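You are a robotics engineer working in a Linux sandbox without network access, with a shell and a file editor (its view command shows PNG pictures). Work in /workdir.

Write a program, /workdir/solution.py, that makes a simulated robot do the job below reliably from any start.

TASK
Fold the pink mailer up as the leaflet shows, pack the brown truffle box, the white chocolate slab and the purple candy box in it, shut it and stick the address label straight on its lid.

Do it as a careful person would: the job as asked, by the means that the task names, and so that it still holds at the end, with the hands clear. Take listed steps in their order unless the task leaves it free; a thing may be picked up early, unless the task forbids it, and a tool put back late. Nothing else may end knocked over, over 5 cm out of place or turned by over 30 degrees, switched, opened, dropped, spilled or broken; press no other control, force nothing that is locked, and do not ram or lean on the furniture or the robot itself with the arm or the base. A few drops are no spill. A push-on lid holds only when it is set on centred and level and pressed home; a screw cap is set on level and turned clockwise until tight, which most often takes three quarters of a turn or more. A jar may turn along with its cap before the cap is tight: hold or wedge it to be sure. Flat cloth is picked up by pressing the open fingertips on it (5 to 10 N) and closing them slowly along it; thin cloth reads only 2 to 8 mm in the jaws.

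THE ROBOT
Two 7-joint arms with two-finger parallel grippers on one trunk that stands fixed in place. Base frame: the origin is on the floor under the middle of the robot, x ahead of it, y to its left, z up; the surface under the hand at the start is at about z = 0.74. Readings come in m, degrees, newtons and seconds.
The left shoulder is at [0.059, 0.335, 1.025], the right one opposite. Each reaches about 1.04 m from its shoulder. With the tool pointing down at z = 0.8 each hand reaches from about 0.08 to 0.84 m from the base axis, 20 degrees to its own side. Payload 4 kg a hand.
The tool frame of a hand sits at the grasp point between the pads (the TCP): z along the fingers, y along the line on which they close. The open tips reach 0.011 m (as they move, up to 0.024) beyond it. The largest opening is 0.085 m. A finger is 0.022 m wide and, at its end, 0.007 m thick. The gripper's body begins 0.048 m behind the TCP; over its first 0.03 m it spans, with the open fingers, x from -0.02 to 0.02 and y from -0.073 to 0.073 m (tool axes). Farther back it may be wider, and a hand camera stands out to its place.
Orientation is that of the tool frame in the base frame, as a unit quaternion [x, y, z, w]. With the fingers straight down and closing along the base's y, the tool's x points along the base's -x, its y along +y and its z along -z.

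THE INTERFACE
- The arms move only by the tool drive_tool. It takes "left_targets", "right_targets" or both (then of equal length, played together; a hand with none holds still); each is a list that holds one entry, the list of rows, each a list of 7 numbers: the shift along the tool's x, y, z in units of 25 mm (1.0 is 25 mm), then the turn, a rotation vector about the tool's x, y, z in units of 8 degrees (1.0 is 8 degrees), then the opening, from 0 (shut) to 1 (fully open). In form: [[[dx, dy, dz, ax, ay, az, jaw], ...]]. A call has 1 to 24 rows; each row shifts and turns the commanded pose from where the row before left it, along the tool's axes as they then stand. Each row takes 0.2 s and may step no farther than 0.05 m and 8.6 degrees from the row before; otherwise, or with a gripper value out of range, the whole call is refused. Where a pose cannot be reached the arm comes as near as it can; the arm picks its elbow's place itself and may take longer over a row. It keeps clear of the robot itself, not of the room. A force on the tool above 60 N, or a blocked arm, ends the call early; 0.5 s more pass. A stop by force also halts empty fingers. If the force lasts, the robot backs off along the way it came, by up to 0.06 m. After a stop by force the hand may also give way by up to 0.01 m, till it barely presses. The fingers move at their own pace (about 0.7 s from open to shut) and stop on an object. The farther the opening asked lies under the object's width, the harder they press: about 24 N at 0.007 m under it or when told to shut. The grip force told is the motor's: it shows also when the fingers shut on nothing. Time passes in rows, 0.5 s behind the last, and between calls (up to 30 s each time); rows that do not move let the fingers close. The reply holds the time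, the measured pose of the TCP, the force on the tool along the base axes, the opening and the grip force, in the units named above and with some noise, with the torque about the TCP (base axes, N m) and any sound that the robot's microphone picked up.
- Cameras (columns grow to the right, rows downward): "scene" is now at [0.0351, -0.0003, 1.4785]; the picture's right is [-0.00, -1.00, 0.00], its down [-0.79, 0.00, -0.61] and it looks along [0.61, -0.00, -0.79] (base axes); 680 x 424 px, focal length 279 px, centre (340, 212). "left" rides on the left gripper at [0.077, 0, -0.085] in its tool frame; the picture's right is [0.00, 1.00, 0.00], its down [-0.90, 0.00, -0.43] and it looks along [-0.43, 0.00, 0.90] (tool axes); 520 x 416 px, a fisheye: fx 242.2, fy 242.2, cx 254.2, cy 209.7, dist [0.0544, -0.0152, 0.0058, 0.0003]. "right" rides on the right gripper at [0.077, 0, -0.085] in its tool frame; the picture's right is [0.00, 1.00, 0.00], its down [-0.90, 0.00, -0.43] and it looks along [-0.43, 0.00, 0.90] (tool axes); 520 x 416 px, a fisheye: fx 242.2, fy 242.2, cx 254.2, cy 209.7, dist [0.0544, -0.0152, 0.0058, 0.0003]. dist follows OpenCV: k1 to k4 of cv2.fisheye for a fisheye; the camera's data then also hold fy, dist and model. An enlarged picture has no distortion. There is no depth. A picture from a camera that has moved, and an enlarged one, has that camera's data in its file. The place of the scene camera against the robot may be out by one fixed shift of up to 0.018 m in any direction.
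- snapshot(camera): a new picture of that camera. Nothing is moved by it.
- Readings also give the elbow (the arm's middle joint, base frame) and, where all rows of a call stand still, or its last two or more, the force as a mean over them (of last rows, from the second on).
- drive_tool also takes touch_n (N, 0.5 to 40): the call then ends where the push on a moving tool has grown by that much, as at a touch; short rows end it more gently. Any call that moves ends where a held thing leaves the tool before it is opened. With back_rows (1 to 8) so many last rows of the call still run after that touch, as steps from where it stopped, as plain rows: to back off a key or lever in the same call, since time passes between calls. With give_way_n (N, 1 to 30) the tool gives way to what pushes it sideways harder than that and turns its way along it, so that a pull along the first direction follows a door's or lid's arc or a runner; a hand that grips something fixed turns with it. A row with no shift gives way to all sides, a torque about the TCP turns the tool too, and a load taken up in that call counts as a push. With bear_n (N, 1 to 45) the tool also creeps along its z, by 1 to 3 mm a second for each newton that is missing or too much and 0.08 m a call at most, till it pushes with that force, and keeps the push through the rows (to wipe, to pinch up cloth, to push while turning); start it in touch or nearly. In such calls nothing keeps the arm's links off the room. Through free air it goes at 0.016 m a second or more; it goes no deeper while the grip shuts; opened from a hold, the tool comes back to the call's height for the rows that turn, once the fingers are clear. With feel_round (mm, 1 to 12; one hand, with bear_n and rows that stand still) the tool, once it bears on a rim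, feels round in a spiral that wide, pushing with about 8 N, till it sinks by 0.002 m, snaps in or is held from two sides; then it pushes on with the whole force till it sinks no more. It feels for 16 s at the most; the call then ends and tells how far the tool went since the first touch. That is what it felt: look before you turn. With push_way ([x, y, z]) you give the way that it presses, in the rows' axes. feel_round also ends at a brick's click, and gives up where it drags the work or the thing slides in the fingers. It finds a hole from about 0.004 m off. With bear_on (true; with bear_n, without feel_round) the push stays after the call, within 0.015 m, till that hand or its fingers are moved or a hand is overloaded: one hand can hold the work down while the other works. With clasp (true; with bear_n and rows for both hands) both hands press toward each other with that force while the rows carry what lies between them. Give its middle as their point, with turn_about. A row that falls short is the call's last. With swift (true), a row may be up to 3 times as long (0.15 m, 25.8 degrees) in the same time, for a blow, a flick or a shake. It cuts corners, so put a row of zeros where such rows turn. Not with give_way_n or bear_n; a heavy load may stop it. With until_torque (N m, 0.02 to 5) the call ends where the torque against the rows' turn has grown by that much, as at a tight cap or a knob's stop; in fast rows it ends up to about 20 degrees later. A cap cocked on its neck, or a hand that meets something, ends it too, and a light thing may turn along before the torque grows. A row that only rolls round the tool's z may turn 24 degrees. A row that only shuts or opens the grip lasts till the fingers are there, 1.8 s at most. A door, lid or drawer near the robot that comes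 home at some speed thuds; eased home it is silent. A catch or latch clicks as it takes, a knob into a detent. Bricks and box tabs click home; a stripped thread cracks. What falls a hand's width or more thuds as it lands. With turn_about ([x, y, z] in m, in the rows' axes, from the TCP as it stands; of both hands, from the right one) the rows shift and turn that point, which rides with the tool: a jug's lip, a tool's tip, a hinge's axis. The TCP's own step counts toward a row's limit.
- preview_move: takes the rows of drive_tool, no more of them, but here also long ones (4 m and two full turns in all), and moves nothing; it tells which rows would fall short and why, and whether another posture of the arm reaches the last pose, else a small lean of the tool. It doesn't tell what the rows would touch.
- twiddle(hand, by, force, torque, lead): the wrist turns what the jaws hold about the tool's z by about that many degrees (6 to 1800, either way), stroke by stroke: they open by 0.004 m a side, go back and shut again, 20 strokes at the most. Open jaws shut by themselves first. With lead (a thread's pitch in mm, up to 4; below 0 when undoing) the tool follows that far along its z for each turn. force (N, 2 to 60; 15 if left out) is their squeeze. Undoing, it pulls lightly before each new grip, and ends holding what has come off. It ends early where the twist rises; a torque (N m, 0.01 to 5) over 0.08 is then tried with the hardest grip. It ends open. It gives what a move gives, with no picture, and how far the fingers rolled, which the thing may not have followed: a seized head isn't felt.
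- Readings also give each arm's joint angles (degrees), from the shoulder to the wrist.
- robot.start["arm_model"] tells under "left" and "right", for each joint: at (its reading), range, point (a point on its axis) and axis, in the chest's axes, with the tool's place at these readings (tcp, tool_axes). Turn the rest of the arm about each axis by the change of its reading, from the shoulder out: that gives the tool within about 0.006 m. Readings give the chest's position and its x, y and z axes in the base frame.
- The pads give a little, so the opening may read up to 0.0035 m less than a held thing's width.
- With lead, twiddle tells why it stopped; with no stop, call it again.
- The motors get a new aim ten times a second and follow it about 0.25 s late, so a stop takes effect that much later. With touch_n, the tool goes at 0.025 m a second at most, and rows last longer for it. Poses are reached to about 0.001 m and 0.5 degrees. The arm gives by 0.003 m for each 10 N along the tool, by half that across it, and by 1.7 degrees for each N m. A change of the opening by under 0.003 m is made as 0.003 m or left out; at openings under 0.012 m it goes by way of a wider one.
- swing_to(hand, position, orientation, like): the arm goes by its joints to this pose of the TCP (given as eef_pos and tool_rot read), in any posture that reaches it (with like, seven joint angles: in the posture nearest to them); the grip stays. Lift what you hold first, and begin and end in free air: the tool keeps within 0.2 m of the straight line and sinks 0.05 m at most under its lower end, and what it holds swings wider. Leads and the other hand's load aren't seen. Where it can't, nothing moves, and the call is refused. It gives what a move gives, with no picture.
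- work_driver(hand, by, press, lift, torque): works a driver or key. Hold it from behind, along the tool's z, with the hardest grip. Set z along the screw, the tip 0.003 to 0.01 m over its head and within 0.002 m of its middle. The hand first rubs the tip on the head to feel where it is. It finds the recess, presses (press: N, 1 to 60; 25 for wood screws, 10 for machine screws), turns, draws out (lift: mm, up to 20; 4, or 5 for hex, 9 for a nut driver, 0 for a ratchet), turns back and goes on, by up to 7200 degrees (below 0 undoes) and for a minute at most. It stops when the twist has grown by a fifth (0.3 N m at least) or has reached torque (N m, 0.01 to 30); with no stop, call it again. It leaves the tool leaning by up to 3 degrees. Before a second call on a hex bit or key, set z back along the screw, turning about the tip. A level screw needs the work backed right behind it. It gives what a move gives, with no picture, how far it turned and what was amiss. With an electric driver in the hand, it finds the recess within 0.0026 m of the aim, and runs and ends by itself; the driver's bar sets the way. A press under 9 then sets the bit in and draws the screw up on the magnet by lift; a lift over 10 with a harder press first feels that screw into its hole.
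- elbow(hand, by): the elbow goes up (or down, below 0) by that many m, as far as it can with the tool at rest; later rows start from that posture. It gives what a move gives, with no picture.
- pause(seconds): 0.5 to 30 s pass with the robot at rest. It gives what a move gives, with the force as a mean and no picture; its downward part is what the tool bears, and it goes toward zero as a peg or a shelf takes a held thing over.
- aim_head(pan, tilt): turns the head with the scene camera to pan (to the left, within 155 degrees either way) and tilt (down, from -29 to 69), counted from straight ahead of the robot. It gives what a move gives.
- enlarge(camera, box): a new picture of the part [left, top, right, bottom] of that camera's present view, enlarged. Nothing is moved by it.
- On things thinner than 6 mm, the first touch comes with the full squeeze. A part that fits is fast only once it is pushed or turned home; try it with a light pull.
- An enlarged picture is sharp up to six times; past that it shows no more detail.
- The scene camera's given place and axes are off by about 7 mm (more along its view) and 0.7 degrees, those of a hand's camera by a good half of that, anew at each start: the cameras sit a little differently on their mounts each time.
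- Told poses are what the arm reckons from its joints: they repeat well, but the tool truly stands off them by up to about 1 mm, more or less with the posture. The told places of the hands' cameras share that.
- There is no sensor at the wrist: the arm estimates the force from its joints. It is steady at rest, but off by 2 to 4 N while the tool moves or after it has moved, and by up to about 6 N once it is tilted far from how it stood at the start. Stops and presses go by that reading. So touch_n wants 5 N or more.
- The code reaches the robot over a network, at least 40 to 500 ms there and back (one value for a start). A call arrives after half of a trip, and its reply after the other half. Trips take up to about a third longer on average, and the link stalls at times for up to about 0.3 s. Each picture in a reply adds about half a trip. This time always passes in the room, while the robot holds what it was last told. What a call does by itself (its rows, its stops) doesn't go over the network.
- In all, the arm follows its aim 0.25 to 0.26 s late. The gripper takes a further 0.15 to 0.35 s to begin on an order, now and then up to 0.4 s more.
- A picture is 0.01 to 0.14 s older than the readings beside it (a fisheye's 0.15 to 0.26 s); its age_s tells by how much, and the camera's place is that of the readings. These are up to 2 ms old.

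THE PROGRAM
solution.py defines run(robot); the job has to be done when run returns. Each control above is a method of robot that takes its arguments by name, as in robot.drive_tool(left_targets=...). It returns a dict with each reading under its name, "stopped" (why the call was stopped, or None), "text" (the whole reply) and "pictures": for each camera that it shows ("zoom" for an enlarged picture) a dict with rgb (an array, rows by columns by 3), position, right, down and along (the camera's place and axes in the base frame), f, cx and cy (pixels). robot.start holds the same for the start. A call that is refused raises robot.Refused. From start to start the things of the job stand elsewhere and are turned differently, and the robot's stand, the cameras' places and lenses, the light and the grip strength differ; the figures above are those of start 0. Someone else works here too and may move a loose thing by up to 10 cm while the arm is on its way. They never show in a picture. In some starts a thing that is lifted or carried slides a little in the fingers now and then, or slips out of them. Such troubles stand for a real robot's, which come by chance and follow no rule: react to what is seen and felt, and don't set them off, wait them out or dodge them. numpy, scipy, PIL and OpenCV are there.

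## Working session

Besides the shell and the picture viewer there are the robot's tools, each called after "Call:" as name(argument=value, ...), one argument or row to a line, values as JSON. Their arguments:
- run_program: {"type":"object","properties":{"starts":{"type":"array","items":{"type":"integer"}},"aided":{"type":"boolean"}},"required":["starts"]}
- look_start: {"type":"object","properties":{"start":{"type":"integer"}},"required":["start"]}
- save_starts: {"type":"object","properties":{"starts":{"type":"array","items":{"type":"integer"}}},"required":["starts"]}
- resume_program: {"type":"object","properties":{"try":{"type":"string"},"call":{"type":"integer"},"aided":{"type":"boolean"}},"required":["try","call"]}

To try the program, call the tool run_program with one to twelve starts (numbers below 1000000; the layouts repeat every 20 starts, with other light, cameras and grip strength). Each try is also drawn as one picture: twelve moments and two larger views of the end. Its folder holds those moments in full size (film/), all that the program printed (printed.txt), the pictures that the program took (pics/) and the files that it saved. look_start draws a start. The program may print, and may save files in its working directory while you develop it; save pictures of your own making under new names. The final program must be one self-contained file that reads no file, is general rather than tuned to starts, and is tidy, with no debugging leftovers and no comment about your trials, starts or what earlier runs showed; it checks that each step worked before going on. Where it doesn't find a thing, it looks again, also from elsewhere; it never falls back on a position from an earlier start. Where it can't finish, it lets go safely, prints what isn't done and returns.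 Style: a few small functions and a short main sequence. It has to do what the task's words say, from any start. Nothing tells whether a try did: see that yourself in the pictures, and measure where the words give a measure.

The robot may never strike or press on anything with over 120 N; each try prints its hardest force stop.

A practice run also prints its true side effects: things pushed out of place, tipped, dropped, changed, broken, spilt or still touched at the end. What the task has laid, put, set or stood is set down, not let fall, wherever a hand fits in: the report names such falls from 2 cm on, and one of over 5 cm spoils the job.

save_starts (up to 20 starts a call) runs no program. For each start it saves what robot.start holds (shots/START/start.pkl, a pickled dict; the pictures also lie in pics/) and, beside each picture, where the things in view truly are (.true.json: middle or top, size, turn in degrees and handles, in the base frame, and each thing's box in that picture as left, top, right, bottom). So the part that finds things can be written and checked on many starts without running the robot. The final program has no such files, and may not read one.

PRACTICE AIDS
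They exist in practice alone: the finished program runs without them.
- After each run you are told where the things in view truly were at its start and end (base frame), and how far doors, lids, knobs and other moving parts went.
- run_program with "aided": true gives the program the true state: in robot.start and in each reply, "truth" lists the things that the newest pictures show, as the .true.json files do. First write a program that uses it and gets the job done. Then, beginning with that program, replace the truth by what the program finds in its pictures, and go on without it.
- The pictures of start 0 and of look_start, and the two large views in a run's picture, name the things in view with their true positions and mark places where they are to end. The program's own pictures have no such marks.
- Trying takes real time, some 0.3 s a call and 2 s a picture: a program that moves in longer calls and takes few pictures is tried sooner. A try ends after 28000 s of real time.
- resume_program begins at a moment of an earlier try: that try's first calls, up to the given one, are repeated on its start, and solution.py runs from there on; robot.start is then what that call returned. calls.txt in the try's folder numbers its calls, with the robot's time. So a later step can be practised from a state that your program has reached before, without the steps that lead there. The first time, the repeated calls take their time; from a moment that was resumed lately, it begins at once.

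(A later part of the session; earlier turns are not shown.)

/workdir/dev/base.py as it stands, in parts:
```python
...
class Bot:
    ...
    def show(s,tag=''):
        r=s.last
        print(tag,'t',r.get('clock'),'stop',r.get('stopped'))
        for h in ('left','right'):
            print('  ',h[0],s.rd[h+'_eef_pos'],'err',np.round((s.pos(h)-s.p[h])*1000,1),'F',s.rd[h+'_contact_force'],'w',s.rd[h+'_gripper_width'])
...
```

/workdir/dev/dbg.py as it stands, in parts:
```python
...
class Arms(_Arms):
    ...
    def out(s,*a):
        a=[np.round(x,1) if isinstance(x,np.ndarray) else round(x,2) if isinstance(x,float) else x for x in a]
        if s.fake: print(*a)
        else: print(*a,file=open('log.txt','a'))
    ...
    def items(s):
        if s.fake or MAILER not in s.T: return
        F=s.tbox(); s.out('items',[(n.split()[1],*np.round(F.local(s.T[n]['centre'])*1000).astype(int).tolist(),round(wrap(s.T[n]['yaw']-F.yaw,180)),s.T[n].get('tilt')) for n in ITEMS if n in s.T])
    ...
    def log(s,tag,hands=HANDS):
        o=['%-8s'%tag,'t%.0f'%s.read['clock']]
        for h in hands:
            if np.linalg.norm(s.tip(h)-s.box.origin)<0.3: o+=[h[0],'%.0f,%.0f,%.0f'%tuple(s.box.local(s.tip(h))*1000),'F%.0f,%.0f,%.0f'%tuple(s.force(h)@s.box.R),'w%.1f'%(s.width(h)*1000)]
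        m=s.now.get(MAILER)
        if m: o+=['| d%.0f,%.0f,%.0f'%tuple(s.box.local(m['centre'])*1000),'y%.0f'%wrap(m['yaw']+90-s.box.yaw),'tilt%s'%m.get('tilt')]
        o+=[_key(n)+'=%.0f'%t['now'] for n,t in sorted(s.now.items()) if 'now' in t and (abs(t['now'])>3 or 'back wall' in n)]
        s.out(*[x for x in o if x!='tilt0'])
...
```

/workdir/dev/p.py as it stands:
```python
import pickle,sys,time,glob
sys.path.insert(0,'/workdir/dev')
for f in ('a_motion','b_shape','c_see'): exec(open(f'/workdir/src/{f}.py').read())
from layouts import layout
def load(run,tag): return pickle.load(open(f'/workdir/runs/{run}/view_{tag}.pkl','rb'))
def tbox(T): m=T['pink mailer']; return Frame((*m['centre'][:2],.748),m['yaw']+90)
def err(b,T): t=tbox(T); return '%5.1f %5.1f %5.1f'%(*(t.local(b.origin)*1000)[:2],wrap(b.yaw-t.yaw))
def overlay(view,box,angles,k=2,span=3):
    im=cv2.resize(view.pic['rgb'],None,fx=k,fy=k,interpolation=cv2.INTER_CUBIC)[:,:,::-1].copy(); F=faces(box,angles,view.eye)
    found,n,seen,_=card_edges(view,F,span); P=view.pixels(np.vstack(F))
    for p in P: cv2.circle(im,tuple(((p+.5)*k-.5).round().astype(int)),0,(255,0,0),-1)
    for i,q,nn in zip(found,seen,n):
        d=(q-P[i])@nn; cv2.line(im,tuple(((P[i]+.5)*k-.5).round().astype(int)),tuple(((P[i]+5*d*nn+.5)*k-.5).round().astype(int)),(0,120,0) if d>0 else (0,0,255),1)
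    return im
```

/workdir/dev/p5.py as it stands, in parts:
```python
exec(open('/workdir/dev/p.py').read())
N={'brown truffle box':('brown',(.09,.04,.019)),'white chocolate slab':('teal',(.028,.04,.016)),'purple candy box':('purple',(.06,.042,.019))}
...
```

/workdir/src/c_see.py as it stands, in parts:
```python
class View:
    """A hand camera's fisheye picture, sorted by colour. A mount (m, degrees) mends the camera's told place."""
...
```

Call:
run_program(
  starts=[2,3,5,9,11,14,17,19],
  aided=true,
)

```text
start 2: the program ran to its end; ended at 307 s after 139 calls; force stops 0; side effects: none; picture: runs/048_start2/film.png
truly, at the start (base frame, m): pink mailer middle [0.515, -0.07, 0.749], turned -90.0 degrees; brown truffle box middle [0.588, 0.251, 0.757], turned 85.0 degrees; pink mailer inside top [0.519, -0.07, 0.751], turned -90.0 degrees; white chocolate slab middle [0.424, 0.239, 0.756], turned -162.0 degrees; purple candy box middle [0.726, 0.225, 0.757], turned -26.0 degrees; address label middle [0.563, -0.39, 0.824], turned -90.0 degrees; pink mailer right outer wall middle [0.515, -0.195, 0.749], turned to 0.0 degrees (shut 90.0, open 0.0); pink mailer right wall top middle [0.515, -0.23, 0.749], turned to -0.0 degrees (shut 90.0, open 0.0); pink mailer right inner wall middle [0.515, -0.264, 0.749], turned to -0.0 degrees (shut 90.0, open 0.0); pink mailer right front ear middle [0.428, -0.185, 0.749], turned to -0.0 degrees (shut 90.0, open 0.0); pink mailer right back ear middle [0.602, -0.185, 0.749], turned to 0.0 degrees (shut 90.0, open 0.0); pink mailer front wall middle [0.427, -0.07, 0.749], turned to 0.0 degrees (shut 90.0, open 0.0); pink mailer back wall middle [0.603, -0.07, 0.749], turned to -0.0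 degrees (shut 90.0, open 0.0); parcel board middle [0.61, -0.07, 0.744], turned -90.0 degrees; pink mailer left inner wall middle [0.515, 0.124, 0.749], turned to -0.0 degrees (shut 90.0, open 0.0); pink mailer right lid wing middle [0.69, -0.175, 0.749], turned to 0.0 degrees (shut 90.0, open 0.0)
truly, at the end (base frame, m): pink mailer middle [0.468, -0.07, 0.749], turned -90.0 degrees; brown truffle box middle [0.475, -0.127, 0.76], turned -1.0 degrees; pink mailer inside top [0.472, -0.07, 0.751], turned -90.0 degrees; white chocolate slab middle [0.424, 0.239, 0.756], turned -162.0 degrees; purple candy box middle [0.726, 0.225, 0.757], turned -26.0 degrees; address label middle [0.563, -0.39, 0.823], turned -90.0 degrees; label feeder middle [0.621, -0.39, 0.785], turned -90.0 degrees; pink mailer right lid wing middle [0.525, -0.176, 0.868], turned to 0.2 degrees (shut 90.0, open 0.0); pink mailer right wall top middle [0.468, -0.161, 0.812], turned to 91.8 degrees (shut 90.0, open 0.0); pink mailer tuck flap middle [0.521, -0.07, 0.95], turned to 12.5 degrees (shut 90.0, open 0.0); pink mailer right outer wall middle [0.468, -0.164, 0.781], turned to 89.6 degrees (shut 90.0, open 0.0); pink mailer right inner wall middle [0.468, -0.157, 0.781], turned to 87.6 degrees (shut 90.0, open 0.0); pink mailer lid middle [0.526, -0.07, 0.867], turned to -0.2 degrees (shut 90.0, open 0.0); red checked napkin middle [0.793, 0.463, 0.76], its own corners [[0.688, 0.487, 0.741], [0.743, 0.412, 0.741], [0.754, 0.384, 0.741], [0.904, 0.533, 0.741]], 26% lying open; pink mailer left lid wing middle [0.526, 0.035, 0.868], turned to 0.1 degrees (shut 90.0, open 0.0); pink mailer back wall middle [0.525, -0.07, 0.781], turned to 89.4 degrees (shut 90.0, open 0.0)
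truly, parts that move: pink mailer right outer wall turns from 90 (shut) to 0 (open) degrees: 0 at the start, -0.1 to 90.4 on the way, 89.6 at the end; pink mailer right wall top turns from 90 (shut) to 0 (open) degrees: -0 at the start, -0 to 98.6 on the way, 91.8 at the end; pink mailer right inner wall turns from 90 (shut) to 0 (open) degrees: -0 at the start, -0 to 109.1 on the way, 87.6 at the end; pink mailer right front ear turns from 90 (shut) to 0 (open) degrees: -0 at the start, -0 to 157 on the way, 89.5 at the end; pink mailer right back ear turns from 90 (shut) to 0 (open) degrees: 0 at the start, -36.2 to 172 on the way, 89.5 at the end; pink mailer front wall turns from 90 (shut) to 0 (open) degrees: 0 at the start, 0 to 90 on the way, 89.5 at the end; pink mailer back wall turns from 90 (shut) to 0 (open) degrees: -0 at the start, -0.1 to 162 on the way, 89.4 at the end; pink mailer left inner wall turns from 90 (shut) to 0 (open) degrees: -0 at the start, -0 to 108.7 on the way, 89 at the end
Stopped: the brown truffle box is not to be seen. Not done: pack it, shut it, stick the label on.

start 3: the program ran to its end; ended at 486 s after 203 calls; force stops 0; side effects: none; picture: runs/048_start3/film.png
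truly, at the start (base frame, m): pink mailer middle [0.415, -0.12, 0.749], turned -90.0 degrees; brown truffle box middle [0.339, 0.172, 0.757], turned 94.0 degrees; pink mailer inside top [0.419, -0.12, 0.751], turned -90.0 degrees; white chocolate slab middle [0.629, 0.175, 0.756], turned 21.0 degrees; purple candy box middle [0.425, 0.246, 0.757], turned 91.0 degrees; address label middle [0.463, -0.44, 0.824], turned -90.0 degrees; pink mailer right back ear middle [0.502, -0.235, 0.749], turned to 0.0 degrees (shut 90.0, open 0.0); pink mailer back wall middle [0.503, -0.12, 0.749], turned to -0.0 degrees (shut 90.0, open 0.0); pink mailer right lid wing middle [0.59, -0.225, 0.749], turned to 0.0 degrees (shut 90.0, open 0.0); pink mailer right outer wall middle [0.415, -0.245, 0.749], turned to 0.0 degrees (shut 90.0, open 0.0); parcel board middle [0.51, -0.12, 0.744], turned -90.0 degrees; pink mailer left inner wall middle [0.415, 0.074, 0.749], turned to -0.0 degrees (shut 90.0, open 0.0); pink mailer right wall top middle [0.415, -0.28, 0.749], turned to -0.0 degrees (shut 90.0, open 0.0); pink mailer lid middle [0.59, -0.12, 0.749], turned to 0.0 degrees (shut 90.0, open 0.0); pink mailer left wall top middle [0.415, 0.04, 0.749], turned to -0.0 degrees (shut 90.0, open 0.0); pink mailer right inner wall middle [0.415, -0.314, 0.749], turned to -0.0 degrees (shut 90.0, open 0.0)
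truly, at the end (base frame, m): pink mailer inside top [0.481, -0.128, 0.751], turned -87.0 degrees; address label middle [0.484, -0.147, 0.812], turned -87.0 degrees; label feeder middle [0.521, -0.439, 0.785], turned -90.0 degrees; pink mailer right wall top middle [0.481, -0.218, 0.812], turned to 92.3 degrees (shut 90.0, open 0.0); pink mailer right outer wall middle [0.481, -0.222, 0.781], turned to 89.6 degrees (shut 90.0, open 0.0); pink mailer right lid wing middle [0.482, -0.21, 0.787], turned to 89.0 degrees (shut 90.0, open 0.0); pink mailer right inner wall middle [0.481, -0.214, 0.781], turned to 87.1 degrees (shut 90.0, open 0.0); red checked napkin middle [0.693, 0.413, 0.76], its own corners [[0.588, 0.437, 0.741], [0.643, 0.362, 0.741], [0.654, 0.334, 0.741], [0.804, 0.483, 0.741]], 26% lying open; pink mailer lid middle [0.477, -0.128, 0.81], turned to 91.5 degrees (shut 90.0, open 0.0); pink mailer back wall middle [0.533, -0.125, 0.781], turned to 90.9 degrees (shut 90.0, open 0.0); pink mailer tuck flap middle [0.423, -0.131, 0.78], turned to 88.1 degrees (shut 90.0, open 0.0); pink mailer front wall middle [0.42, -0.131, 0.781], turned to 89.3 degrees (shut 90.0, open 0.0); parcel board middle [0.51, -0.119, 0.744], turned -90.0 degrees; pink t-shirt middle [0.666, -0.679, 0.772], its own corners (two of the hem, then the upper outer ends) [[0.671, -0.758, 0.741], [0.662, -0.686, 0.741], [0.764, -0.629, 0.741], [0.589, -0.733, 0.741]], the middle of its top edge [0.688, -0.595, 0.745], 20% lying open; pink mailer left wall top middle [0.473, -0.038, 0.813], turned to 85.2 degrees (shut 90.0, open 0.0); pink mailer left inner wall middle [0.473, -0.042, 0.782], turned to 94.1 degrees (shut 90.0, open 0.0)
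truly, parts that move: pink mailer right back ear turns from 90 (shut) to 0 (open) degrees: 0 at the start, -39.1 to 170.6 on the way, 89.5 at the end; pink mailer back wall turns from 90 (shut) to 0 (open) degrees: -0 at the start, -0 to 162.3 on the way, 90.9 at the end; pink mailer right lid wing turns from 90 (shut) to 0 (open) degrees: 0 at the start, 0 to 114.8 on the way, 89 at the end; pink mailer right outer wall turns from 90 (shut) to 0 (open) degrees: 0 at the start, -0.1 to 90.3 on the way, 89.6 at the end; pink mailer left inner wall turns from 90 (shut) to 0 (open) degrees: -0 at the start, -0 to 109.1 on the way, 94.1 at the end; pink mailer right wall top turns from 90 (shut) to 0 (open) degrees: -0 at the start, -0 to 98.7 on the way, 92.3 at the end; pink mailer lid turns from 90 (shut) to 0 (open) degrees: 0 at the start, -0.9 to 91.5 on the way, 91.5 at the end; pink mailer left wall top turns from 90 (shut) to 0 (open) degrees: -0 at the start, -0.5 to 98.7 on the way, 85.2 at the end
Stopped: the label is not seen straight on the lid. Not done: stick the label on.

start 5: the program ran to its end; ended at 488 s after 220 calls; force stops 0; side effects: none; picture: runs/048_start5/film.png
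truly, at the start (base frame, m): pink mailer middle [0.444, -0.004, 0.749], turned -55.0 degrees; brown truffle box middle [0.341, 0.3, 0.757], turned 160.0 degrees; pink mailer inside top [0.447, -0.002, 0.751], turned -55.0 degrees; white chocolate slab middle [0.49, 0.341, 0.756], turned 120.0 degrees; purple candy box middle [0.613, 0.343, 0.757], turned 141.0 degrees; address label middle [0.463, -0.34, 0.824], turned -90.0 degrees; pink mailer right front ear middle [0.44, -0.148, 0.749], turned to -0.0 degrees (shut 90.0, open 0.0); pink mailer right outer wall middle [0.516, -0.106, 0.749], turned to 0.0 degrees (shut 90.0, open 0.0); pink mailer right wall top middle [0.536, -0.134, 0.749], turned to -0.0 degrees (shut 90.0, open 0.0); pink mailer front wall middle [0.372, -0.055, 0.749], turned to 0.0 degrees (shut 90.0, open 0.0); pink mailer right inner wall middle [0.556, -0.162, 0.749], turned to -0.0 degrees (shut 90.0, open 0.0); parcel board middle [0.51, -0.02, 0.744], turned -90.0 degrees; pink mailer right back ear middle [0.581, -0.048, 0.749], turned to 0.0 degrees (shut 90.0, open 0.0); label feeder middle [0.521, -0.34, 0.785], turned -90.0 degrees; pink mailer back wall middle [0.516, 0.047, 0.749], turned to -0.0 degrees (shut 90.0, open 0.0); pink mailer left lid wing middle [0.526, 0.183, 0.749], turned to 0.0 degrees (shut 90.0, open 0.0)
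truly, at the end (base frame, m): pink mailer inside top [0.481, -0.008, 0.751], turned -87.0 degrees; address label middle [0.482, -0.027, 0.812], turned -86.0 degrees; label feeder middle [0.521, -0.34, 0.785], turned -90.0 degrees; red checked napkin middle [0.693, 0.513, 0.76], its own corners [[0.588, 0.536, 0.741], [0.643, 0.462, 0.741], [0.654, 0.433, 0.741], [0.805, 0.583, 0.741]], 26% lying open; pink t-shirt middle [0.666, -0.579, 0.772], its own corners (two of the hem, then the upper outer ends) [[0.67, -0.658, 0.741], [0.662, -0.586, 0.741], [0.764, -0.53, 0.741], [0.589, -0.634, 0.741]], the middle of its top edge [0.688, -0.495, 0.745], 20% lying open; pink mailer right wall top middle [0.482, -0.098, 0.812], turned to 92.2 degrees (shut 90.0, open 0.0); pink mailer left wall top middle [0.472, 0.082, 0.812], turned to 91.4 degrees (shut 90.0, open 0.0); pink mailer right outer wall middle [0.482, -0.102, 0.781], turned to 89.6 degrees (shut 90.0, open 0.0); pink mailer right lid wing middle [0.483, -0.09, 0.787], turned to 89.0 degrees (shut 90.0, open 0.0); pink mailer right inner wall middle [0.482, -0.094, 0.781], turned to 87.2 degrees (shut 90.0, open 0.0); pink mailer left outer wall middle [0.472, 0.085, 0.781], turned to 89.6 degrees (shut 90.0, open 0.0); pink mailer left inner wall middle [0.472, 0.078, 0.781], turned to 88.0 degrees (shut 90.0, open 0.0)
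truly, parts that move: pink mailer right front ear turns from 90 (shut) to 0 (open) degrees: -0 at the start, -0 to 157.3 on the way, 89.5 at the end; pink mailer right outer wall turns from 90 (shut) to 0 (open) degrees: 0 at the start, 0 to 90.1 on the way, 89.6 at the end; pink mailer right wall top turns from 90 (shut) to 0 (open) degrees: -0 at the start, -0 to 98.2 on the way, 92.2 at the end; pink mailer front wall turns from 90 (shut) to 0 (open) degrees: 0 at the start, 0 to 89.8 on the way, 89.4 at the end; pink mailer right inner wall turns from 90 (shut) to 0 (open) degrees: -0 at the start, -0 to 108.7 on the way, 87.2 at the end; pink mailer right back ear turns from 90 (shut) to 0 (open) degrees: 0 at the start, -39.1 to 171.8 on the way, 89.5 at the end; pink mailer back wall turns from 90 (shut) to 0 (open) degrees: -0 at the start, -0 to 162.5 on the way, 90.9 at the end; pink mailer left lid wing turns from 90 (shut) to 0 (open) degrees: 0 at the start, 0 to 172 on the way, 103.3 at the end

start 9: the program ran to its end; ended at 480 s after 224 calls; force stops 0; side effects: none; picture: runs/048_start9/film.png
truly, at the start (base frame, m): pink mailer middle [0.549, -0.051, 0.749], turned 0.0 degrees; brown truffle box middle [0.639, 0.343, 0.757], turned 98.0 degrees; pink mailer inside top [0.549, -0.047, 0.751], turned 0.0 degrees; white chocolate slab middle [0.476, 0.308, 0.756], turned -105.0 degrees; purple candy box middle [0.374, 0.26, 0.757], turned 17.0 degrees; address label middle [0.513, -0.34, 0.824], turned -90.0 degrees; pink mailer front wall middle [0.55, -0.139, 0.749], turned to 0.0 degrees (shut 90.0, open 0.0); pink mailer left front ear middle [0.435, -0.138, 0.749], turned to -0.0 degrees (shut 90.0, open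 0.0); parcel board middle [0.56, -0.02, 0.744], turned -90.0 degrees; pink mailer left outer wall middle [0.424, -0.052, 0.749], turned to -0.0 degrees (shut 90.0, open 0.0); pink mailer right front ear middle [0.665, -0.137, 0.749], turned to -0.0 degrees (shut 90.0, open 0.0); pink mailer left wall top middle [0.389, -0.052, 0.749], turned to -0.0 degrees (shut 90.0, open 0.0); pink mailer right outer wall middle [0.674, -0.05, 0.749], turned to 0.0 degrees (shut 90.0, open 0.0); pink mailer back wall middle [0.548, 0.037, 0.749], turned to -0.0 degrees (shut 90.0, open 0.0); label feeder middle [0.571, -0.34, 0.785], turned -90.0 degrees; pink mailer left back ear middle [0.433, 0.035, 0.749], turned to 0.0 degrees (shut 90.0, open 0.0)
truly, at the end (base frame, m): pink mailer inside top [0.479, -0.018, 0.751], turned -87.0 degrees; address label middle [0.482, -0.039, 0.812], turned -86.0 degrees; label feeder middle [0.571, -0.34, 0.785], turned -90.0 degrees; pink mailer right wall top middle [0.48, -0.108, 0.812], turned to 91.7 degrees (shut 90.0, open 0.0); red checked napkin middle [0.743, 0.513, 0.76], its own corners [[0.638, 0.536, 0.741], [0.693, 0.462, 0.741], [0.704, 0.433, 0.741], [0.855, 0.583, 0.741]], 26% lying open; pink t-shirt middle [0.716, -0.579, 0.772], its own corners (two of the hem, then the upper outer ends) [[0.72, -0.658, 0.741], [0.712, -0.586, 0.741], [0.814, -0.53, 0.741], [0.639, -0.634, 0.741]], the middle of its top edge [0.738, -0.495, 0.745], 20% lying open; pink mailer right outer wall middle [0.481, -0.112, 0.781], turned to 89.6 degrees (shut 90.0, open 0.0); pink mailer right lid wing middle [0.481, -0.101, 0.787], turned to 89.0 degrees (shut 90.0, open 0.0); pink mailer right inner wall middle [0.48, -0.105, 0.781], turned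 to 87.6 degrees (shut 90.0, open 0.0); pink mailer left wall top middle [0.47, 0.072, 0.812], turned to 92.8 degrees (shut 90.0, open 0.0); pink mailer left outer wall middle [0.47, 0.075, 0.781], turned to 89.6 degrees (shut 90.0, open 0.0); pink mailer left inner wall middle [0.47, 0.068, 0.781], turned to 86.5 degrees (shut 90.0, open 0.0); pink mailer lid middle [0.476, -0.018, 0.81], turned to 91.5 degrees (shut 90.0, open 0.0)
truly, parts that move: pink mailer front wall turns from 90 (shut) to 0 (open) degrees: 0 at the start, 0 to 89.5 on the way, 89.4 at the end; pink mailer left front ear turns from 90 (shut) to 0 (open) degrees: -0 at the start, -0 to 157.5 on the way, 89.5 at the end; pink mailer left outer wall turns from 90 (shut) to 0 (open) degrees: -0 at the start, -6.2 to 90.3 on the way, 89.6 at the end; pink mailer right front ear turns from 90 (shut) to 0 (open) degrees: -0 at the start, -0 to 158.2 on the way, 89.5 at the end; pink mailer left wall top turns from 90 (shut) to 0 (open) degrees: -0 at the start, -0 to 99.1 on the way, 92.8 at the end; pink mailer right outer wall turns from 90 (shut) to 0 (open) degrees: 0 at the start, -0.2 to 90.4 on the way, 89.6 at the end; pink mailer back wall turns from 90 (shut) to 0 (open) degrees: -0 at the start, -0.1 to 162.5 on the way, 90.9 at the end; pink mailer left back ear turns from 90 (shut) to 0 (open) degrees: 0 at the start, -77.9 to 167.2 on the way, 89.5 at the end

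start 11: the program ran to its end; ended at 531 s after 226 calls; force stops 0; side effects: none; picture: runs/048_start11/film.png
truly, at the start (base frame, m): pink mailer middle [0.426, -0.143, 0.749], turned -50.0 degrees; brown truffle box middle [0.445, 0.264, 0.757], turned 51.0 degrees; pink mailer inside top [0.429, -0.14, 0.751], turned -50.0 degrees; white chocolate slab middle [0.294, 0.257, 0.756], turned -83.0 degrees; purple candy box middle [0.598, 0.162, 0.757], turned 147.0 degrees; address label middle [0.413, -0.44, 0.824], turned -90.0 degrees; pink mailer right outer wall middle [0.506, -0.239, 0.749], turned to 0.0 degrees (shut 90.0, open 0.0); pink mailer right back ear middle [0.566, -0.176, 0.749], turned to 0.0 degrees (shut 90.0, open 0.0); pink mailer right wall top middle [0.528, -0.266, 0.749], turned to -0.0 degrees (shut 90.0, open 0.0); pink mailer right inner wall middle [0.55, -0.292, 0.749], turned to -0.0 degrees (shut 90.0, open 0.0); parcel board middle [0.46, -0.12, 0.744], turned -90.0 degrees; pink mailer back wall middle [0.494, -0.086, 0.749], turned to -0.0 degrees (shut 90.0, open 0.0); pink mailer right front ear middle [0.433, -0.287, 0.749], turned to -0.0 degrees (shut 90.0, open 0.0); pink mailer front wall middle [0.359, -0.199, 0.749], turned to 0.0 degrees (shut 90.0, open 0.0); pink mailer right lid wing middle [0.628, -0.112, 0.749], turned to 0.0 degrees (shut 90.0, open 0.0); pink mailer lid middle [0.56, -0.031, 0.749], turned to 0.0 degrees (shut 90.0, open 0.0)
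truly, at the end (base frame, m): pink mailer inside top [0.485, -0.121, 0.751], turned -86.0 degrees; address label middle [0.49, -0.139, 0.812], turned -83.0 degrees; label feeder middle [0.472, -0.44, 0.785], turned -90.0 degrees; pink mailer right wall top middle [0.487, -0.211, 0.812], turned to 91.9 degrees (shut 90.0, open 0.0); red checked napkin middle [0.643, 0.413, 0.76], its own corners [[0.538, 0.437, 0.741], [0.593, 0.362, 0.741], [0.604, 0.334, 0.741], [0.754, 0.483, 0.741]], 26% lying open; pink mailer right outer wall middle [0.488, -0.214, 0.781], turned to 89.6 degrees (shut 90.0, open 0.0); pink mailer right lid wing middle [0.488, -0.203, 0.787], turned to 89.0 degrees (shut 90.0, open 0.0); pink mailer right inner wall middle [0.487, -0.207, 0.781], turned to 87.4 degrees (shut 90.0, open 0.0); pink mailer lid middle [0.481, -0.121, 0.81], turned to 91.5 degrees (shut 90.0, open 0.0); pink mailer back wall middle [0.537, -0.117, 0.781], turned to 90.9 degrees (shut 90.0, open 0.0); pink mailer tuck flap middle [0.427, -0.125, 0.78], turned to 88.1 degrees (shut 90.0, open 0.0); pink mailer front wall middle [0.424, -0.125, 0.781], turned to 89.3 degrees (shut 90.0, open 0.0); pink t-shirt middle [0.616, -0.679, 0.772], its own corners (two of the hem, then the upper outer ends) [[0.621, -0.758, 0.741], [0.612, -0.686, 0.741], [0.714, -0.629, 0.741], [0.539, -0.734, 0.741]], the middle of its top edge [0.638, -0.595, 0.745], 20% lying open; parcel board middle [0.461, -0.12, 0.744], turned -90.0 degrees; pink mailer left wall top middle [0.474, -0.031, 0.813], turned to 90.1 degrees (shut 90.0, open 0.0); pink mailer left inner wall middle [0.474, -0.035, 0.782], turned to 89.2 degrees (shut 90.0, open 0.0)
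truly, parts that move: pink mailer right outer wall turns from 90 (shut) to 0 (open) degrees: 0 at the start, -0.1 to 90.4 on the way, 89.6 at the end; pink mailer right back ear turns from 90 (shut) to 0 (open) degrees: 0 at the start, -39.4 to 172 on the way, 89.5 at the end; pink mailer right wall top turns from 90 (shut) to 0 (open) degrees: -0 at the start, -0 to 98.8 on the way, 91.9 at the end; pink mailer right inner wall turns from 90 (shut) to 0 (open) degrees: -0 at the start, -0 to 108.7 on the way, 87.4 at the end; pink mailer back wall turns from 90 (shut) to 0 (open) degrees: -0 at the start, -0 to 162.5 on the way, 90.9 at the end; pink mailer right front ear turns from 90 (shut) to 0 (open) degrees: -0 at the start, -0 to 157.6 on the way, 89.5 at the end; pink mailer front wall turns from 90 (shut) to 0 (open) degrees: 0 at the start, 0 to 90.1 on the way, 89.3 at the end; pink mailer right lid wing turns from 90 (shut) to 0 (open) degrees: 0 at the start, 0 to 110.3 on the way, 89 at the end

start 14: the program ran to its end; ended at 467 s after 215 calls; force stops 0; side effects: none; picture: runs/048_start14/film.png
truly, at the start (base frame, m): pink mailer middle [0.393, -0.07, 0.749], turned -70.0 degrees; brown truffle box middle [0.298, 0.215, 0.757], turned 148.0 degrees; pink mailer inside top [0.397, -0.068, 0.751], turned -70.0 degrees; white chocolate slab middle [0.455, 0.206, 0.756], turned 161.0 degrees; purple candy box middle [0.548, 0.308, 0.757], turned 22.0 degrees; address label middle [0.413, -0.39, 0.824], turned -90.0 degrees; pink mailer right outer wall middle [0.436, -0.187, 0.749], turned to 0.0 degrees (shut 90.0, open 0.0); pink mailer right wall top middle [0.448, -0.22, 0.749], turned to -0.0 degrees (shut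 90.0, open 0.0); pink mailer right front ear middle [0.351, -0.207, 0.749], turned to -0.0 degrees (shut 90.0, open 0.0); pink mailer right inner wall middle [0.459, -0.252, 0.749], turned to -0.0 degrees (shut 90.0, open 0.0); pink mailer right back ear middle [0.514, -0.148, 0.749], turned to 0.0 degrees (shut 90.0, open 0.0); pink mailer left lid wing middle [0.521, 0.089, 0.749], turned to 0.0 degrees (shut 90.0, open 0.0); parcel board middle [0.46, -0.07, 0.744], turned -90.0 degrees; pink mailer front wall middle [0.311, -0.1, 0.749], turned to 0.0 degrees (shut 90.0, open 0.0); label feeder middle [0.471, -0.39, 0.785], turned -90.0 degrees; pink mailer left back ear middle [0.435, 0.068, 0.749], turned to 0.0 degrees (shut 90.0, open 0.0)
truly, at the end (base frame, m): pink mailer inside top [0.482, -0.069, 0.751], turned -86.0 degrees; address label middle [0.483, -0.087, 0.812], turned -85.0 degrees; label feeder middle [0.471, -0.39, 0.785], turned -90.0 degrees; red checked napkin middle [0.643, 0.463, 0.76], its own corners [[0.538, 0.487, 0.741], [0.593, 0.412, 0.741], [0.604, 0.384, 0.741], [0.754, 0.533, 0.741]], 26% lying open; pink mailer right wall top middle [0.483, -0.159, 0.812], turned to 92.1 degrees (shut 90.0, open 0.0); pink mailer right outer wall middle [0.484, -0.163, 0.781], turned to 89.6 degrees (shut 90.0, open 0.0); pink mailer right lid wing middle [0.484, -0.151, 0.787], turned to 89.0 degrees (shut 90.0, open 0.0); pink mailer right inner wall middle [0.483, -0.155, 0.781], turned to 87.3 degrees (shut 90.0, open 0.0); pink t-shirt middle [0.616, -0.629, 0.772], its own corners (two of the hem, then the upper outer ends) [[0.621, -0.708, 0.741], [0.612, -0.636, 0.741], [0.714, -0.579, 0.741], [0.539, -0.684, 0.741]], the middle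 of its top edge [0.638, -0.545, 0.745], 20% lying open; pink mailer lid middle [0.478, -0.069, 0.81], turned to 91.5 degrees (shut 90.0, open 0.0); pink mailer back wall middle [0.534, -0.066, 0.781], turned to 90.9 degrees (shut 90.0, open 0.0); pink mailer tuck flap middle [0.424, -0.073, 0.78], turned to 88.1 degrees (shut 90.0, open 0.0); pink mailer front wall middle [0.421, -0.073, 0.781], turned to 89.3 degrees (shut 90.0, open 0.0); pink mailer left wall top middle [0.472, 0.021, 0.812], turned to 90.8 degrees (shut 90.0, open 0.0); parcel board middle [0.46, -0.07, 0.744], turned -90.0 degrees
truly, parts that move: pink mailer right outer wall turns from 90 (shut) to 0 (open) degrees: 0 at the start, -0.1 to 90.2 on the way, 89.6 at the end; pink mailer right wall top turns from 90 (shut) to 0 (open) degrees: -0 at the start, -0 to 98.1 on the way, 92.1 at the end; pink mailer right front ear turns from 90 (shut) to 0 (open) degrees: -0 at the start, -0 to 157.4 on the way, 89.5 at the end; pink mailer right inner wall turns from 90 (shut) to 0 (open) degrees: -0 at the start, -0 to 109 on the way, 87.3 at the end; pink mailer right back ear turns from 90 (shut) to 0 (open) degrees: 0 at the start, -38.2 to 172 on the way, 89.5 at the end; pink mailer left lid wing turns from 90 (shut) to 0 (open) degrees: 0 at the start, 0 to 172 on the way, 103.3 at the end; pink mailer front wall turns from 90 (shut) to 0 (open) degrees: 0 at the start, 0 to 90.4 on the way, 89.3 at the end; pink mailer left back ear turns from 90 (shut) to 0 (open) degrees: 0 at the start, -77.3 to 165.6 on the way, 89.5 at the end

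start 17: the program ran to its end; ended at 436 s after 200 calls; force stops 0; side effects: none; picture: runs/048_start17/film.png
truly, at the start (base frame, m): pink mailer middle [0.509, -0.042, 0.749], turned -31.0 degrees; brown truffle box middle [0.383, 0.231, 0.757], turned 97.0 degrees; pink mailer inside top [0.511, -0.039, 0.751], turned -31.0 degrees; white chocolate slab middle [0.483, 0.36, 0.756], turned 67.0 degrees; purple candy box middle [0.594, 0.341, 0.757], turned 38.0 degrees; address label middle [0.463, -0.34, 0.824], turned -90.0 degrees; label feeder middle [0.521, -0.34, 0.785], turned -90.0 degrees; pink mailer right front ear middle [0.563, -0.175, 0.749], turned to -0.0 degrees (shut 90.0, open 0.0); pink mailer front wall middle [0.464, -0.117, 0.749], turned to 0.0 degrees (shut 90.0, open 0.0); pink mailer right outer wall middle [0.616, -0.106, 0.749], turned to 0.0 degrees (shut 90.0, open 0.0); pink mailer right wall top middle [0.646, -0.124, 0.749], turned to -0.0 degrees (shut 90.0, open 0.0); pink mailer left lid wing middle [0.508, 0.162, 0.749], turned to 0.0 degrees (shut 90.0, open 0.0); pink mailer right inner wall middle [0.676, -0.141, 0.749], turned to -0.0 degrees (shut 90.0, open 0.0); parcel board middle [0.51, -0.02, 0.744], turned -90.0 degrees; pink mailer left front ear middle [0.366, -0.058, 0.749], turned to -0.0 degrees (shut 90.0, open 0.0); pink mailer left back ear middle [0.455, 0.091, 0.749], turned to 0.0 degrees (shut 90.0, open 0.0)
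truly, at the end (base frame, m): pink mailer middle [0.469, -0.01, 0.749], turned -90.0 degrees; brown truffle box middle [0.477, -0.057, 0.76], turned 4.0 degrees; pink mailer inside top [0.473, -0.01, 0.751], turned -90.0 degrees; white chocolate slab middle [0.475, 0.029, 0.759], turned 1.0 degrees; purple candy box middle [0.475, -0.012, 0.76], turned 1.0 degrees; address label middle [0.463, -0.34, 0.823], turned -90.0 degrees; label feeder middle [0.521, -0.34, 0.785], turned -90.0 degrees; pink mailer right lid wing middle [0.526, -0.115, 0.868], turned to 0.2 degrees (shut 90.0, open 0.0); red checked napkin middle [0.693, 0.513, 0.76], its own corners [[0.588, 0.536, 0.741], [0.643, 0.462, 0.741], [0.654, 0.433, 0.741], [0.805, 0.583, 0.741]], 26% lying open; pink mailer left lid wing middle [0.528, 0.095, 0.868], turned to 0.1 degrees (shut 90.0, open 0.0); pink t-shirt middle [0.666, -0.579, 0.772], its own corners (two of the hem, then the upper outer ends) [[0.67, -0.658, 0.741], [0.662, -0.586, 0.741], [0.764, -0.53, 0.741], [0.589, -0.634, 0.741]], the middle of its top edge [0.688, -0.495, 0.745], 20% lying open; pink mailer right wall top middle [0.469, -0.1, 0.812], turned to 91.9 degrees (shut 90.0, open 0.0); pink mailer left wall top middle [0.47, 0.081, 0.813], turned to 90.1 degrees (shut 90.0, open 0.0); pink mailer right outer wall middle [0.469, -0.103, 0.781], turned to 89.6 degrees (shut 90.0, open 0.0); pink mailer right inner wall middle [0.469, -0.096, 0.781], turned to 87.5 degrees (shut 90.0, open 0.0); pink mailer tuck flap middle [0.522, -0.01, 0.95], turned to 12.8 degrees (shut 90.0, open 0.0)
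truly, parts that move: pink mailer right front ear turns from 90 (shut) to 0 (open) degrees: -0 at the start, -0 to 156.9 on the way, 89.5 at the end; pink mailer front wall turns from 90 (shut) to 0 (open) degrees: 0 at the start, 0 to 89.8 on the way, 89.6 at the end; pink mailer right outer wall turns from 90 (shut) to 0 (open) degrees: 0 at the start, 0 to 90.2 on the way, 89.6 at the end; pink mailer right wall top turns from 90 (shut) to 0 (open) degrees: -0 at the start, -0 to 98.8 on the way, 91.9 at the end; pink mailer left lid wing turns from 90 (shut) to 0 (open) degrees: 0 at the start, 0 to 0.1 on the way, 0.1 at the end; pink mailer right inner wall turns from 90 (shut) to 0 (open) degrees: -0 at the start, -0 to 109.5 on the way, 87.5 at the end; pink mailer left front ear turns from 90 (shut) to 0 (open) degrees: -0 at the start, -0 to 157.2 on the way, 89.5 at the end; pink mailer left back ear turns from 90 (shut) to 0 (open) degrees: 0 at the start, -77.5 to 165 on the way, 89.5 at the end
Stopped: the items lie in the way of the lid. Not done: pack it, shut it, stick the label on.

start 19: the program ran to its end; ended at 503 s after 242 calls; force stops 0; side effects: none; picture: runs/048_start19/film.png
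truly, at the start (base frame, m): pink mailer middle [0.589, -0.028, 0.749], turned -150.0 degrees; brown truffle box middle [0.62, 0.182, 0.757], turned -171.0 degrees; pink mailer inside top [0.591, -0.031, 0.751], turned -150.0 degrees; white chocolate slab middle [0.416, 0.208, 0.756], turned 63.0 degrees; purple candy box middle [0.716, 0.26, 0.757], turned 149.0 degrees; address label middle [0.563, -0.44, 0.824], turned -90.0 degrees; pink mailer right inner wall middle [0.42, -0.123, 0.749], turned to -0.0 degrees (shut 90.0, open 0.0); pink mailer right wall top middle [0.45, -0.107, 0.749], turned to -0.0 degrees (shut 90.0, open 0.0); pink mailer right outer wall middle [0.48, -0.089, 0.749], turned to 0.0 degrees (shut 90.0, open 0.0); pink mailer right back ear middle [0.532, -0.16, 0.749], turned to 0.0 degrees (shut 90.0, open 0.0); pink mailer front wall middle [0.546, 0.049, 0.749], turned to 0.0 degrees (shut 90.0, open 0.0); pink mailer left front ear middle [0.646, 0.104, 0.749], turned to -0.0 degrees (shut 90.0, open 0.0); pink mailer right front ear middle [0.446, -0.009, 0.749], turned to -0.0 degrees (shut 90.0, open 0.0); pink mailer right lid wing middle [0.584, -0.232, 0.749], turned to 0.0 degrees (shut 90.0, open 0.0); parcel board middle [0.61, -0.12, 0.744], turned -90.0 degrees; pink mailer back wall middle [0.632, -0.104, 0.749], turned to -0.0 degrees (shut 90.0, open 0.0)
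truly, at the end (base frame, m): address label middle [0.48, -0.15, 0.812], turned -86.0 degrees; label feeder middle [0.622, -0.44, 0.785], turned -90.0 degrees; pink mailer right wall top middle [0.48, -0.219, 0.812], turned to 92.2 degrees (shut 90.0, open 0.0); pink mailer right outer wall middle [0.48, -0.222, 0.781], turned to 89.6 degrees (shut 90.0, open 0.0); pink mailer right lid wing middle [0.481, -0.211, 0.787], turned to 89.0 degrees (shut 90.0, open 0.0); pink mailer right inner wall middle [0.48, -0.215, 0.781], turned to 87.2 degrees (shut 90.0, open 0.0); pink mailer lid middle [0.477, -0.129, 0.81], turned to 91.5 degrees (shut 90.0, open 0.0); pink mailer back wall middle [0.532, -0.126, 0.781], turned to 90.9 degrees (shut 90.0, open 0.0); pink mailer tuck flap middle [0.423, -0.131, 0.78], turned to 88.1 degrees (shut 90.0, open 0.0); pink mailer front wall middle [0.419, -0.131, 0.781], turned to 89.3 degrees (shut 90.0, open 0.0); red checked napkin middle [0.793, 0.413, 0.76], its own corners [[0.688, 0.437, 0.741], [0.743, 0.362, 0.741], [0.754, 0.334, 0.741], [0.904, 0.483, 0.741]], 26% lying open; parcel board middle [0.611, -0.12, 0.744], turned -90.0 degrees; pink mailer left wall top middle [0.473, -0.038, 0.813], turned to 89.0 degrees (shut 90.0, open 0.0); pink mailer left inner wall middle [0.473, -0.042, 0.782], turned to 90.3 degrees (shut 90.0, open 0.0); pink mailer left outer wall middle [0.473, -0.035, 0.781], turned to 89.6 degrees (shut 90.0, open 0.0)
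truly, parts that move: pink mailer right inner wall turns from 90 (shut) to 0 (open) degrees: -0 at the start, -0 to 109 on the way, 87.2 at the end; pink mailer right wall top turns from 90 (shut) to 0 (open) degrees: -0 at the start, -0 to 99 on the way, 92.2 at the end; pink mailer right outer wall turns from 90 (shut) to 0 (open) degrees: 0 at the start, -0.1 to 90.4 on the way, 89.6 at the end; pink mailer right back ear turns from 90 (shut) to 0 (open) degrees: 0 at the start, -37.5 to 172 on the way, 89.5 at the end; pink mailer front wall turns from 90 (shut) to 0 (open) degrees: 0 at the start, 0 to 103.4 on the way, 89.3 at the end; pink mailer left front ear turns from 90 (shut) to 0 (open) degrees: -0 at the start, -0 to 158.3 on the way, 89.5 at the end; pink mailer right front ear turns from 90 (shut) to 0 (open) degrees: -0 at the start, -0 to 158.1 on the way, 89.5 at the end; pink mailer right lid wing turns from 90 (shut) to 0 (open) degrees: 0 at the start, 0 to 112.1 on the way, 89 at the end
```

```bash
cd /workdir; cat > dev/odd.py <<'E'
"""prints only what is unusual in the logs of a run"""
import sys,glob,re
for d in sorted(glob.glob(f'/workdir/runs/{sys.argv[1]}*'),key=lambda s:int(s.split('start')[-1])):
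    L=open(d+'/log.txt').read().split('\n'); out=[]; n={}
    for l in L:
        w=l.split()
        if not w: continue
        n[w[0]]=n.get(w[0],0)+1
        if w[0]=='see':
            m=re.search(r'err (\S+),(\S+),(\S+)',l); late=int(w[1][:2])>6
            if 'MISSED' in l and late or 'FELL' in l: out.append(l)
            elif m and late and w[2]!='feeder':
                e=[abs(float(x)) for x in m.groups()]
                if max(e[:2])>(3.2 if w[2]=='mailer' and 'lid=9' not in l else 5.5) or e[2]>(1.5 if w[2]=='mailer' else 5) or w[2]=='mailer' and float(w[3])<.7: out.append(l)
        elif w[0]=='NOTE' and 'changed by as much' not in l and not l.endswith('click, click'): out.append(l)
        elif w[0]=='touch': t=w[1]
        elif 'MISSED' in l or w[0] in('pinch','squeeze') and re.search(r'w(0\.\d|1[2-9]|[2-9]\d)\.?\d?( \||$)',l) and 0: out.append(l)
    print('==',d.split('/')[-1],'touch',t,' '.join(f'{k}x{n[k]}' for k,v in dict(lift=4,pinch=5,peak=1,squeeze=2,palm=2,took=3,on=2,clamped=1,outer=2).items() if n.get(k,v)>v), [l for l in L if l.startswith('items')][-1:] if '-i' in sys.argv else '')
    for l in out: print(l[:190])
E
python3 dev/odd.py 048
```

```text
== 048_start2 touch 0.1  
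  see 10l mailer 0.28 1.2s MISSED was 4.7,-0.3,1.2
  see 12l mailer 0.20 0.9s MISSED was 1.9,-2.0,0.5
  see 14l mailer 0.88 0.2s err 3.8,1.7,0.8 was -1.1,-0.9,0.0 back=85 lid=-1
  see 20l mailer 0.64 0.2s err 0.5,-0.8,0.6 was 2.0,0.0,0.0 lid=1
  see 22l mailer 0.56 0.2s err 2.7,0.6,0.4 was 0.5,-0.8,0.6 lid=-0
  see 23l mailer 0.65 0.2s err 0.6,-1.1,0.6 was 2.7,0.6,0.4 lid=1
  see 23l truffle 0.373 0.1s MISSED was 107.1,381.4,86.2
  see 24l truffle 0.112 0.0s MISSED was 107.1,381.4,86.2
  see 25l truffle 0.979 0.1s MISSED was 107.1,381.4,86.2
  see 26l truffle 0.979 0.0s MISSED was 107.1,381.4,86.2
  see 27l truffle 0.385 0.1s MISSED was 107.1,381.4,86.2
== 048_start3 touch 0.0 onx3 
NOTE t82 left hand out of reach, approached as far as the arm can: row 12 (row 12: the arm would meet the other arm; short by 0.004 m and 1.0 degrees) [44.0, 49.0, -17.0, 48.0, 19.0, 92.0, -
  see 10l mailer 0.69 0.2s err 1.8,1.3,-0.1 was 2.2,4.1,0.8 front=57 back=96 lid=-1
  see 20l mailer 0.99 0.2s err -0.3,3.4,-0.7 was 0.6,1.3,-0.5 lid=1
  see 21l truffle 0.019 0.1s err 3.4,4.6,5.8 was -145.2,355.1,-85.1
  see 27l truffle 0.041 0.1s err 5.6,7.4,9.1 was 3.4,4.6,5.8 FELL BACK
  see 29l truffle 0.034 0.1s err 4.8,6.2,5.4 was 0.0,0.0,0.0 FELL BACK
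  see 29l candy 0.981 0.1s MISSED was -0.5,-10.8,-1.2
label MISSED
== 048_start5 touch -0.5 tookx4 onx3 
  see 10l mailer 0.94 0.2s err 4.0,-0.6,0.5 was 3.7,0.9,0.5 front=57 back=95 lid=-1
  see 13l mailer 1.02 0.2s err 0.6,3.6,1.0 was 1.1,2.4,1.1 back=81 lid=1
NOTE t250 stopped in row 14 (right hand): the held thing left the tool
  see 19l truffle 1.059 0.1s MISSED was -10.1,-8.0,-2.5
  see 20l truffle 0.150 0.1s MISSED was -10.1,-8.0,-2.5
  see 22l truffle 0.272 0.1s MISSED was 0.1,-3.5,1.4
NOTE t300 stopped in row 20 (left hand): the held thing left the tool
  see 25l mailer 0.90 0.2s err 1.4,3.8,0.2 was 0.7,0.9,0.7 lid=1
  see 28l mailer 0.92 0.2s err 1.5,3.9,0.1 was -0.6,1.6,0.2 lid=1
== 048_start9 touch -0.3 tookx4 onx5 
  see 23l chocolate 0.051 0.0s err 4.6,-0.6,14.4 was 10.6,72.0,-10.1
  see 29l candy 0.681 0.1s MISSED was 102.0,-275.5,17.3
  see 30l chocolate 0.026 0.0s MISSED was -0.0,-1.0,-0.0
== 048_start11 touch -0.5 onx7 
  see 09l mailer 0.97 0.1s err 3.5,0.3,0.5 was 3.1,-0.3,0.5 front=55
NOTE t82 left hand out of reach, approached as far as the arm can: row 11 (row 11: the arm would meet the other arm; short by 0.023 m and 3.0 degrees) [32.0, 40.0, -31.0, 68.0, 23.0, 80.0, -
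  see 10l mailer 0.85 0.2s err 4.2,0.6,-0.2 was 4.3,1.5,0.5 front=57 back=95 lid=-0
  see 14l mailer 0.82 0.2s err 0.4,3.7,0.3 was 0.3,2.3,0.3 back=88 lid=-1
  see 20l mailer 0.70 0.2s err 1.3,3.4,0.2 was 0.7,2.0,0.1 lid=0
  see 21l truffle 0.043 0.3s err -0.6,0.2,5.3 was -37.1,448.4,52.0
  see 23l mailer 0.71 0.2s err 1.1,3.3,0.2 was 1.2,1.7,0.0 lid=-0
  see 27l candy 0.813 0.1s MISSED was -121.3,-289.0,-32.9
  see 28l candy 0.053 0.0s err -3.3,-8.0,4.7 was -121.3,-289.0,-32.9 FELL BACK
  see 28l truffle 1.627 0.1s MISSED was -0.6,0.2,5.3
  see 28l chocolate 1.627 0.0s MISSED was -0.4,-1.3,-0.7
  see 28l candy 0.053 0.0s err -3.3,-8.0,4.7 was 0.0,0.0,0.0 FELL BACK
  see 31l truffle 0.068 0.2s err -2.8,-3.7,12.6 was -0.6,0.2,5.3
  see 31l candy 0.886 0.0s MISSED was 0.0,-5.0,0.0
  see 32l truffle 0.471 0.1s MISSED was -6.4,-9.0,14.6
  see 33l truffle 0.534 0.1s MISSED was -5.1,-13.5,19.6
  see 34l truffle 0.064 0.3s err -3.7,-4.2,11.5 was -5.1,-13.5,19.6
  see 34l truffle 0.064 0.5s err -3.7,-4.2,11.5 was -3.7,-4.2,11.5
  see 34l candy 0.920 0.1s MISSED was 1.1,-4.0,1.0
== 048_start14 touch 0.1 onx4 
  see 08l mailer 1.02 0.1s err -3.4,2.9,-0.3 was -4.2,0.4,1.0 front=54
  see 09l mailer 0.99 0.1s err -0.7,3.4,-0.1 was -3.4,2.9,-0.3 front=57
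NOTE t73 left hand out of reach, approached as far as the arm can: row 12 (row 12: the arm would meet the other arm; short by 0.022 m and 3.0 degrees) [31.0, 42.0, -35.0, 65.0, 28.0, 84.0, -
  see 10l mailer 0.84 0.2s err -0.4,3.3,-0.2 was 3.3,4.0,0.9 front=57 back=94 lid=2
  see 17r mailer 0.95 0.3s err -0.4,-3.3,-0.5 was 0.3,-3.6,-0.1 lid=-1
  see 19l truffle 0.913 0.1s MISSED was -4.7,-11.2,-3.9
  see 20l truffle 0.241 0.1s MISSED was -4.7,-11.2,-3.9
  see 22l truffle 0.956 0.1s MISSED was 3.9,-0.9,2.4
== 048_start17 touch 0.0 onx8 
  see 17r mailer 0.63 0.3s err -0.5,-0.6,-0.4 was -0.3,-2.2,0.0 lid=0
  see 20l mailer 0.62 0.2s err 1.0,1.7,-0.5 was 0.9,-0.1,-0.4 lid=0
  see 21l truffle 0.457 0.1s MISSED was 92.5,-295.9,-82.6
  see 24l mailer 0.60 0.2s err 0.7,1.9,-0.6 was 1.3,0.0,-0.4 lid=1
  see 27l mailer 0.59 0.1s err 0.9,1.7,-0.6 was 1.2,0.3,-0.5 lid=0
  see 28l truffle 0.455 0.1s MISSED was -0.3,1.6,-3.6
  see 30l truffle 0.452 0.1s MISSED was -0.3,1.6,-3.6
  see 31l truffle 0.686 0.1s MISSED was -0.3,2.6,-3.6
  see 32l truffle 0.454 0.2s MISSED was -0.3,2.6,-3.6
  see 33l truffle 0.454 0.1s MISSED was 2.7,6.6,-3.6
  see 33l truffle 0.454 0.1s MISSED was 2.7,6.6,-3.6
  see 34l truffle 1.359 0.1s MISSED was 5.5,10.2,-8.6
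  see 35l truffle 0.453 0.1s MISSED was 5.5,10.2,-8.6
  see 36l truffle 0.076 0.3s err 3.4,-12.2,-15.1 was 5.6,11.2,-8.6 FELL BACK
== 048_start19 touch -0.1 tookx5 onx7 
NOTE t237 stopped in row 14 (right hand): the held thing left the tool
NOTE t340 heard: thud | stopped in row 5 (left hand): the held thing left the tool
```

```bash
cd /workdir; cat > dev/show.py <<'E'
"""python3 dev/show.py cols scale x0,y0,x1,y1 [-m] run:tag ...  -> pics/s.png"""
exec(open('/workdir/dev/p.py').read())
cols=int(sys.argv[1]); k=float(sys.argv[2]); x0,y0,x1,y1=map(int,sys.argv[3].split(',')); ims=[]
for a in sys.argv[4:]:
    if a[0]=='-': continue
    run,tag=a.split(':'); run=run.replace('_','_start'); d=pickle.load(open(glob.glob(f'/workdir/runs/{run}/view_{tag}*.pkl')[0],'rb')); v=View(d['pic'],d['mount'])
    im=v.pic['rgb'][:,:,::-1].copy(); pair=[im]
    if '-m' in sys.argv:
        m=im//3
        for n,c in dict(wood=(90,140,170),pink=(200,150,255),dark=(0,0,0),purple=(255,0,120),teal=(0,255,0),brown=(0,0,255)).items(): m[getattr(v,n)]=c
        pair.append(m)
    for i in pair:
        i=cv2.resize(i[y0:y1,x0:x1],None,fx=k,fy=k,interpolation=cv2.INTER_CUBIC if i is im else cv2.INTER_NEAREST); cv2.putText(i,a,(3,14),0,.5,(255,255,0),1); ims.append(i)
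while len(ims)%cols: ims.append(ims[0]*0)
cv2.imwrite('/workdir/pics/s.png',np.vstack([np.hstack(ims[i:i+cols]) for i in range(0,len(ims),cols)]))
E
python3 dev/show.py 4 1.2 120,60,390,290 -m 048_2:23 048_17:28 048_11:27 048_3:29 048_5:19 048_14:19 048_9:29 048_14:22
```

```text
(no output)
```

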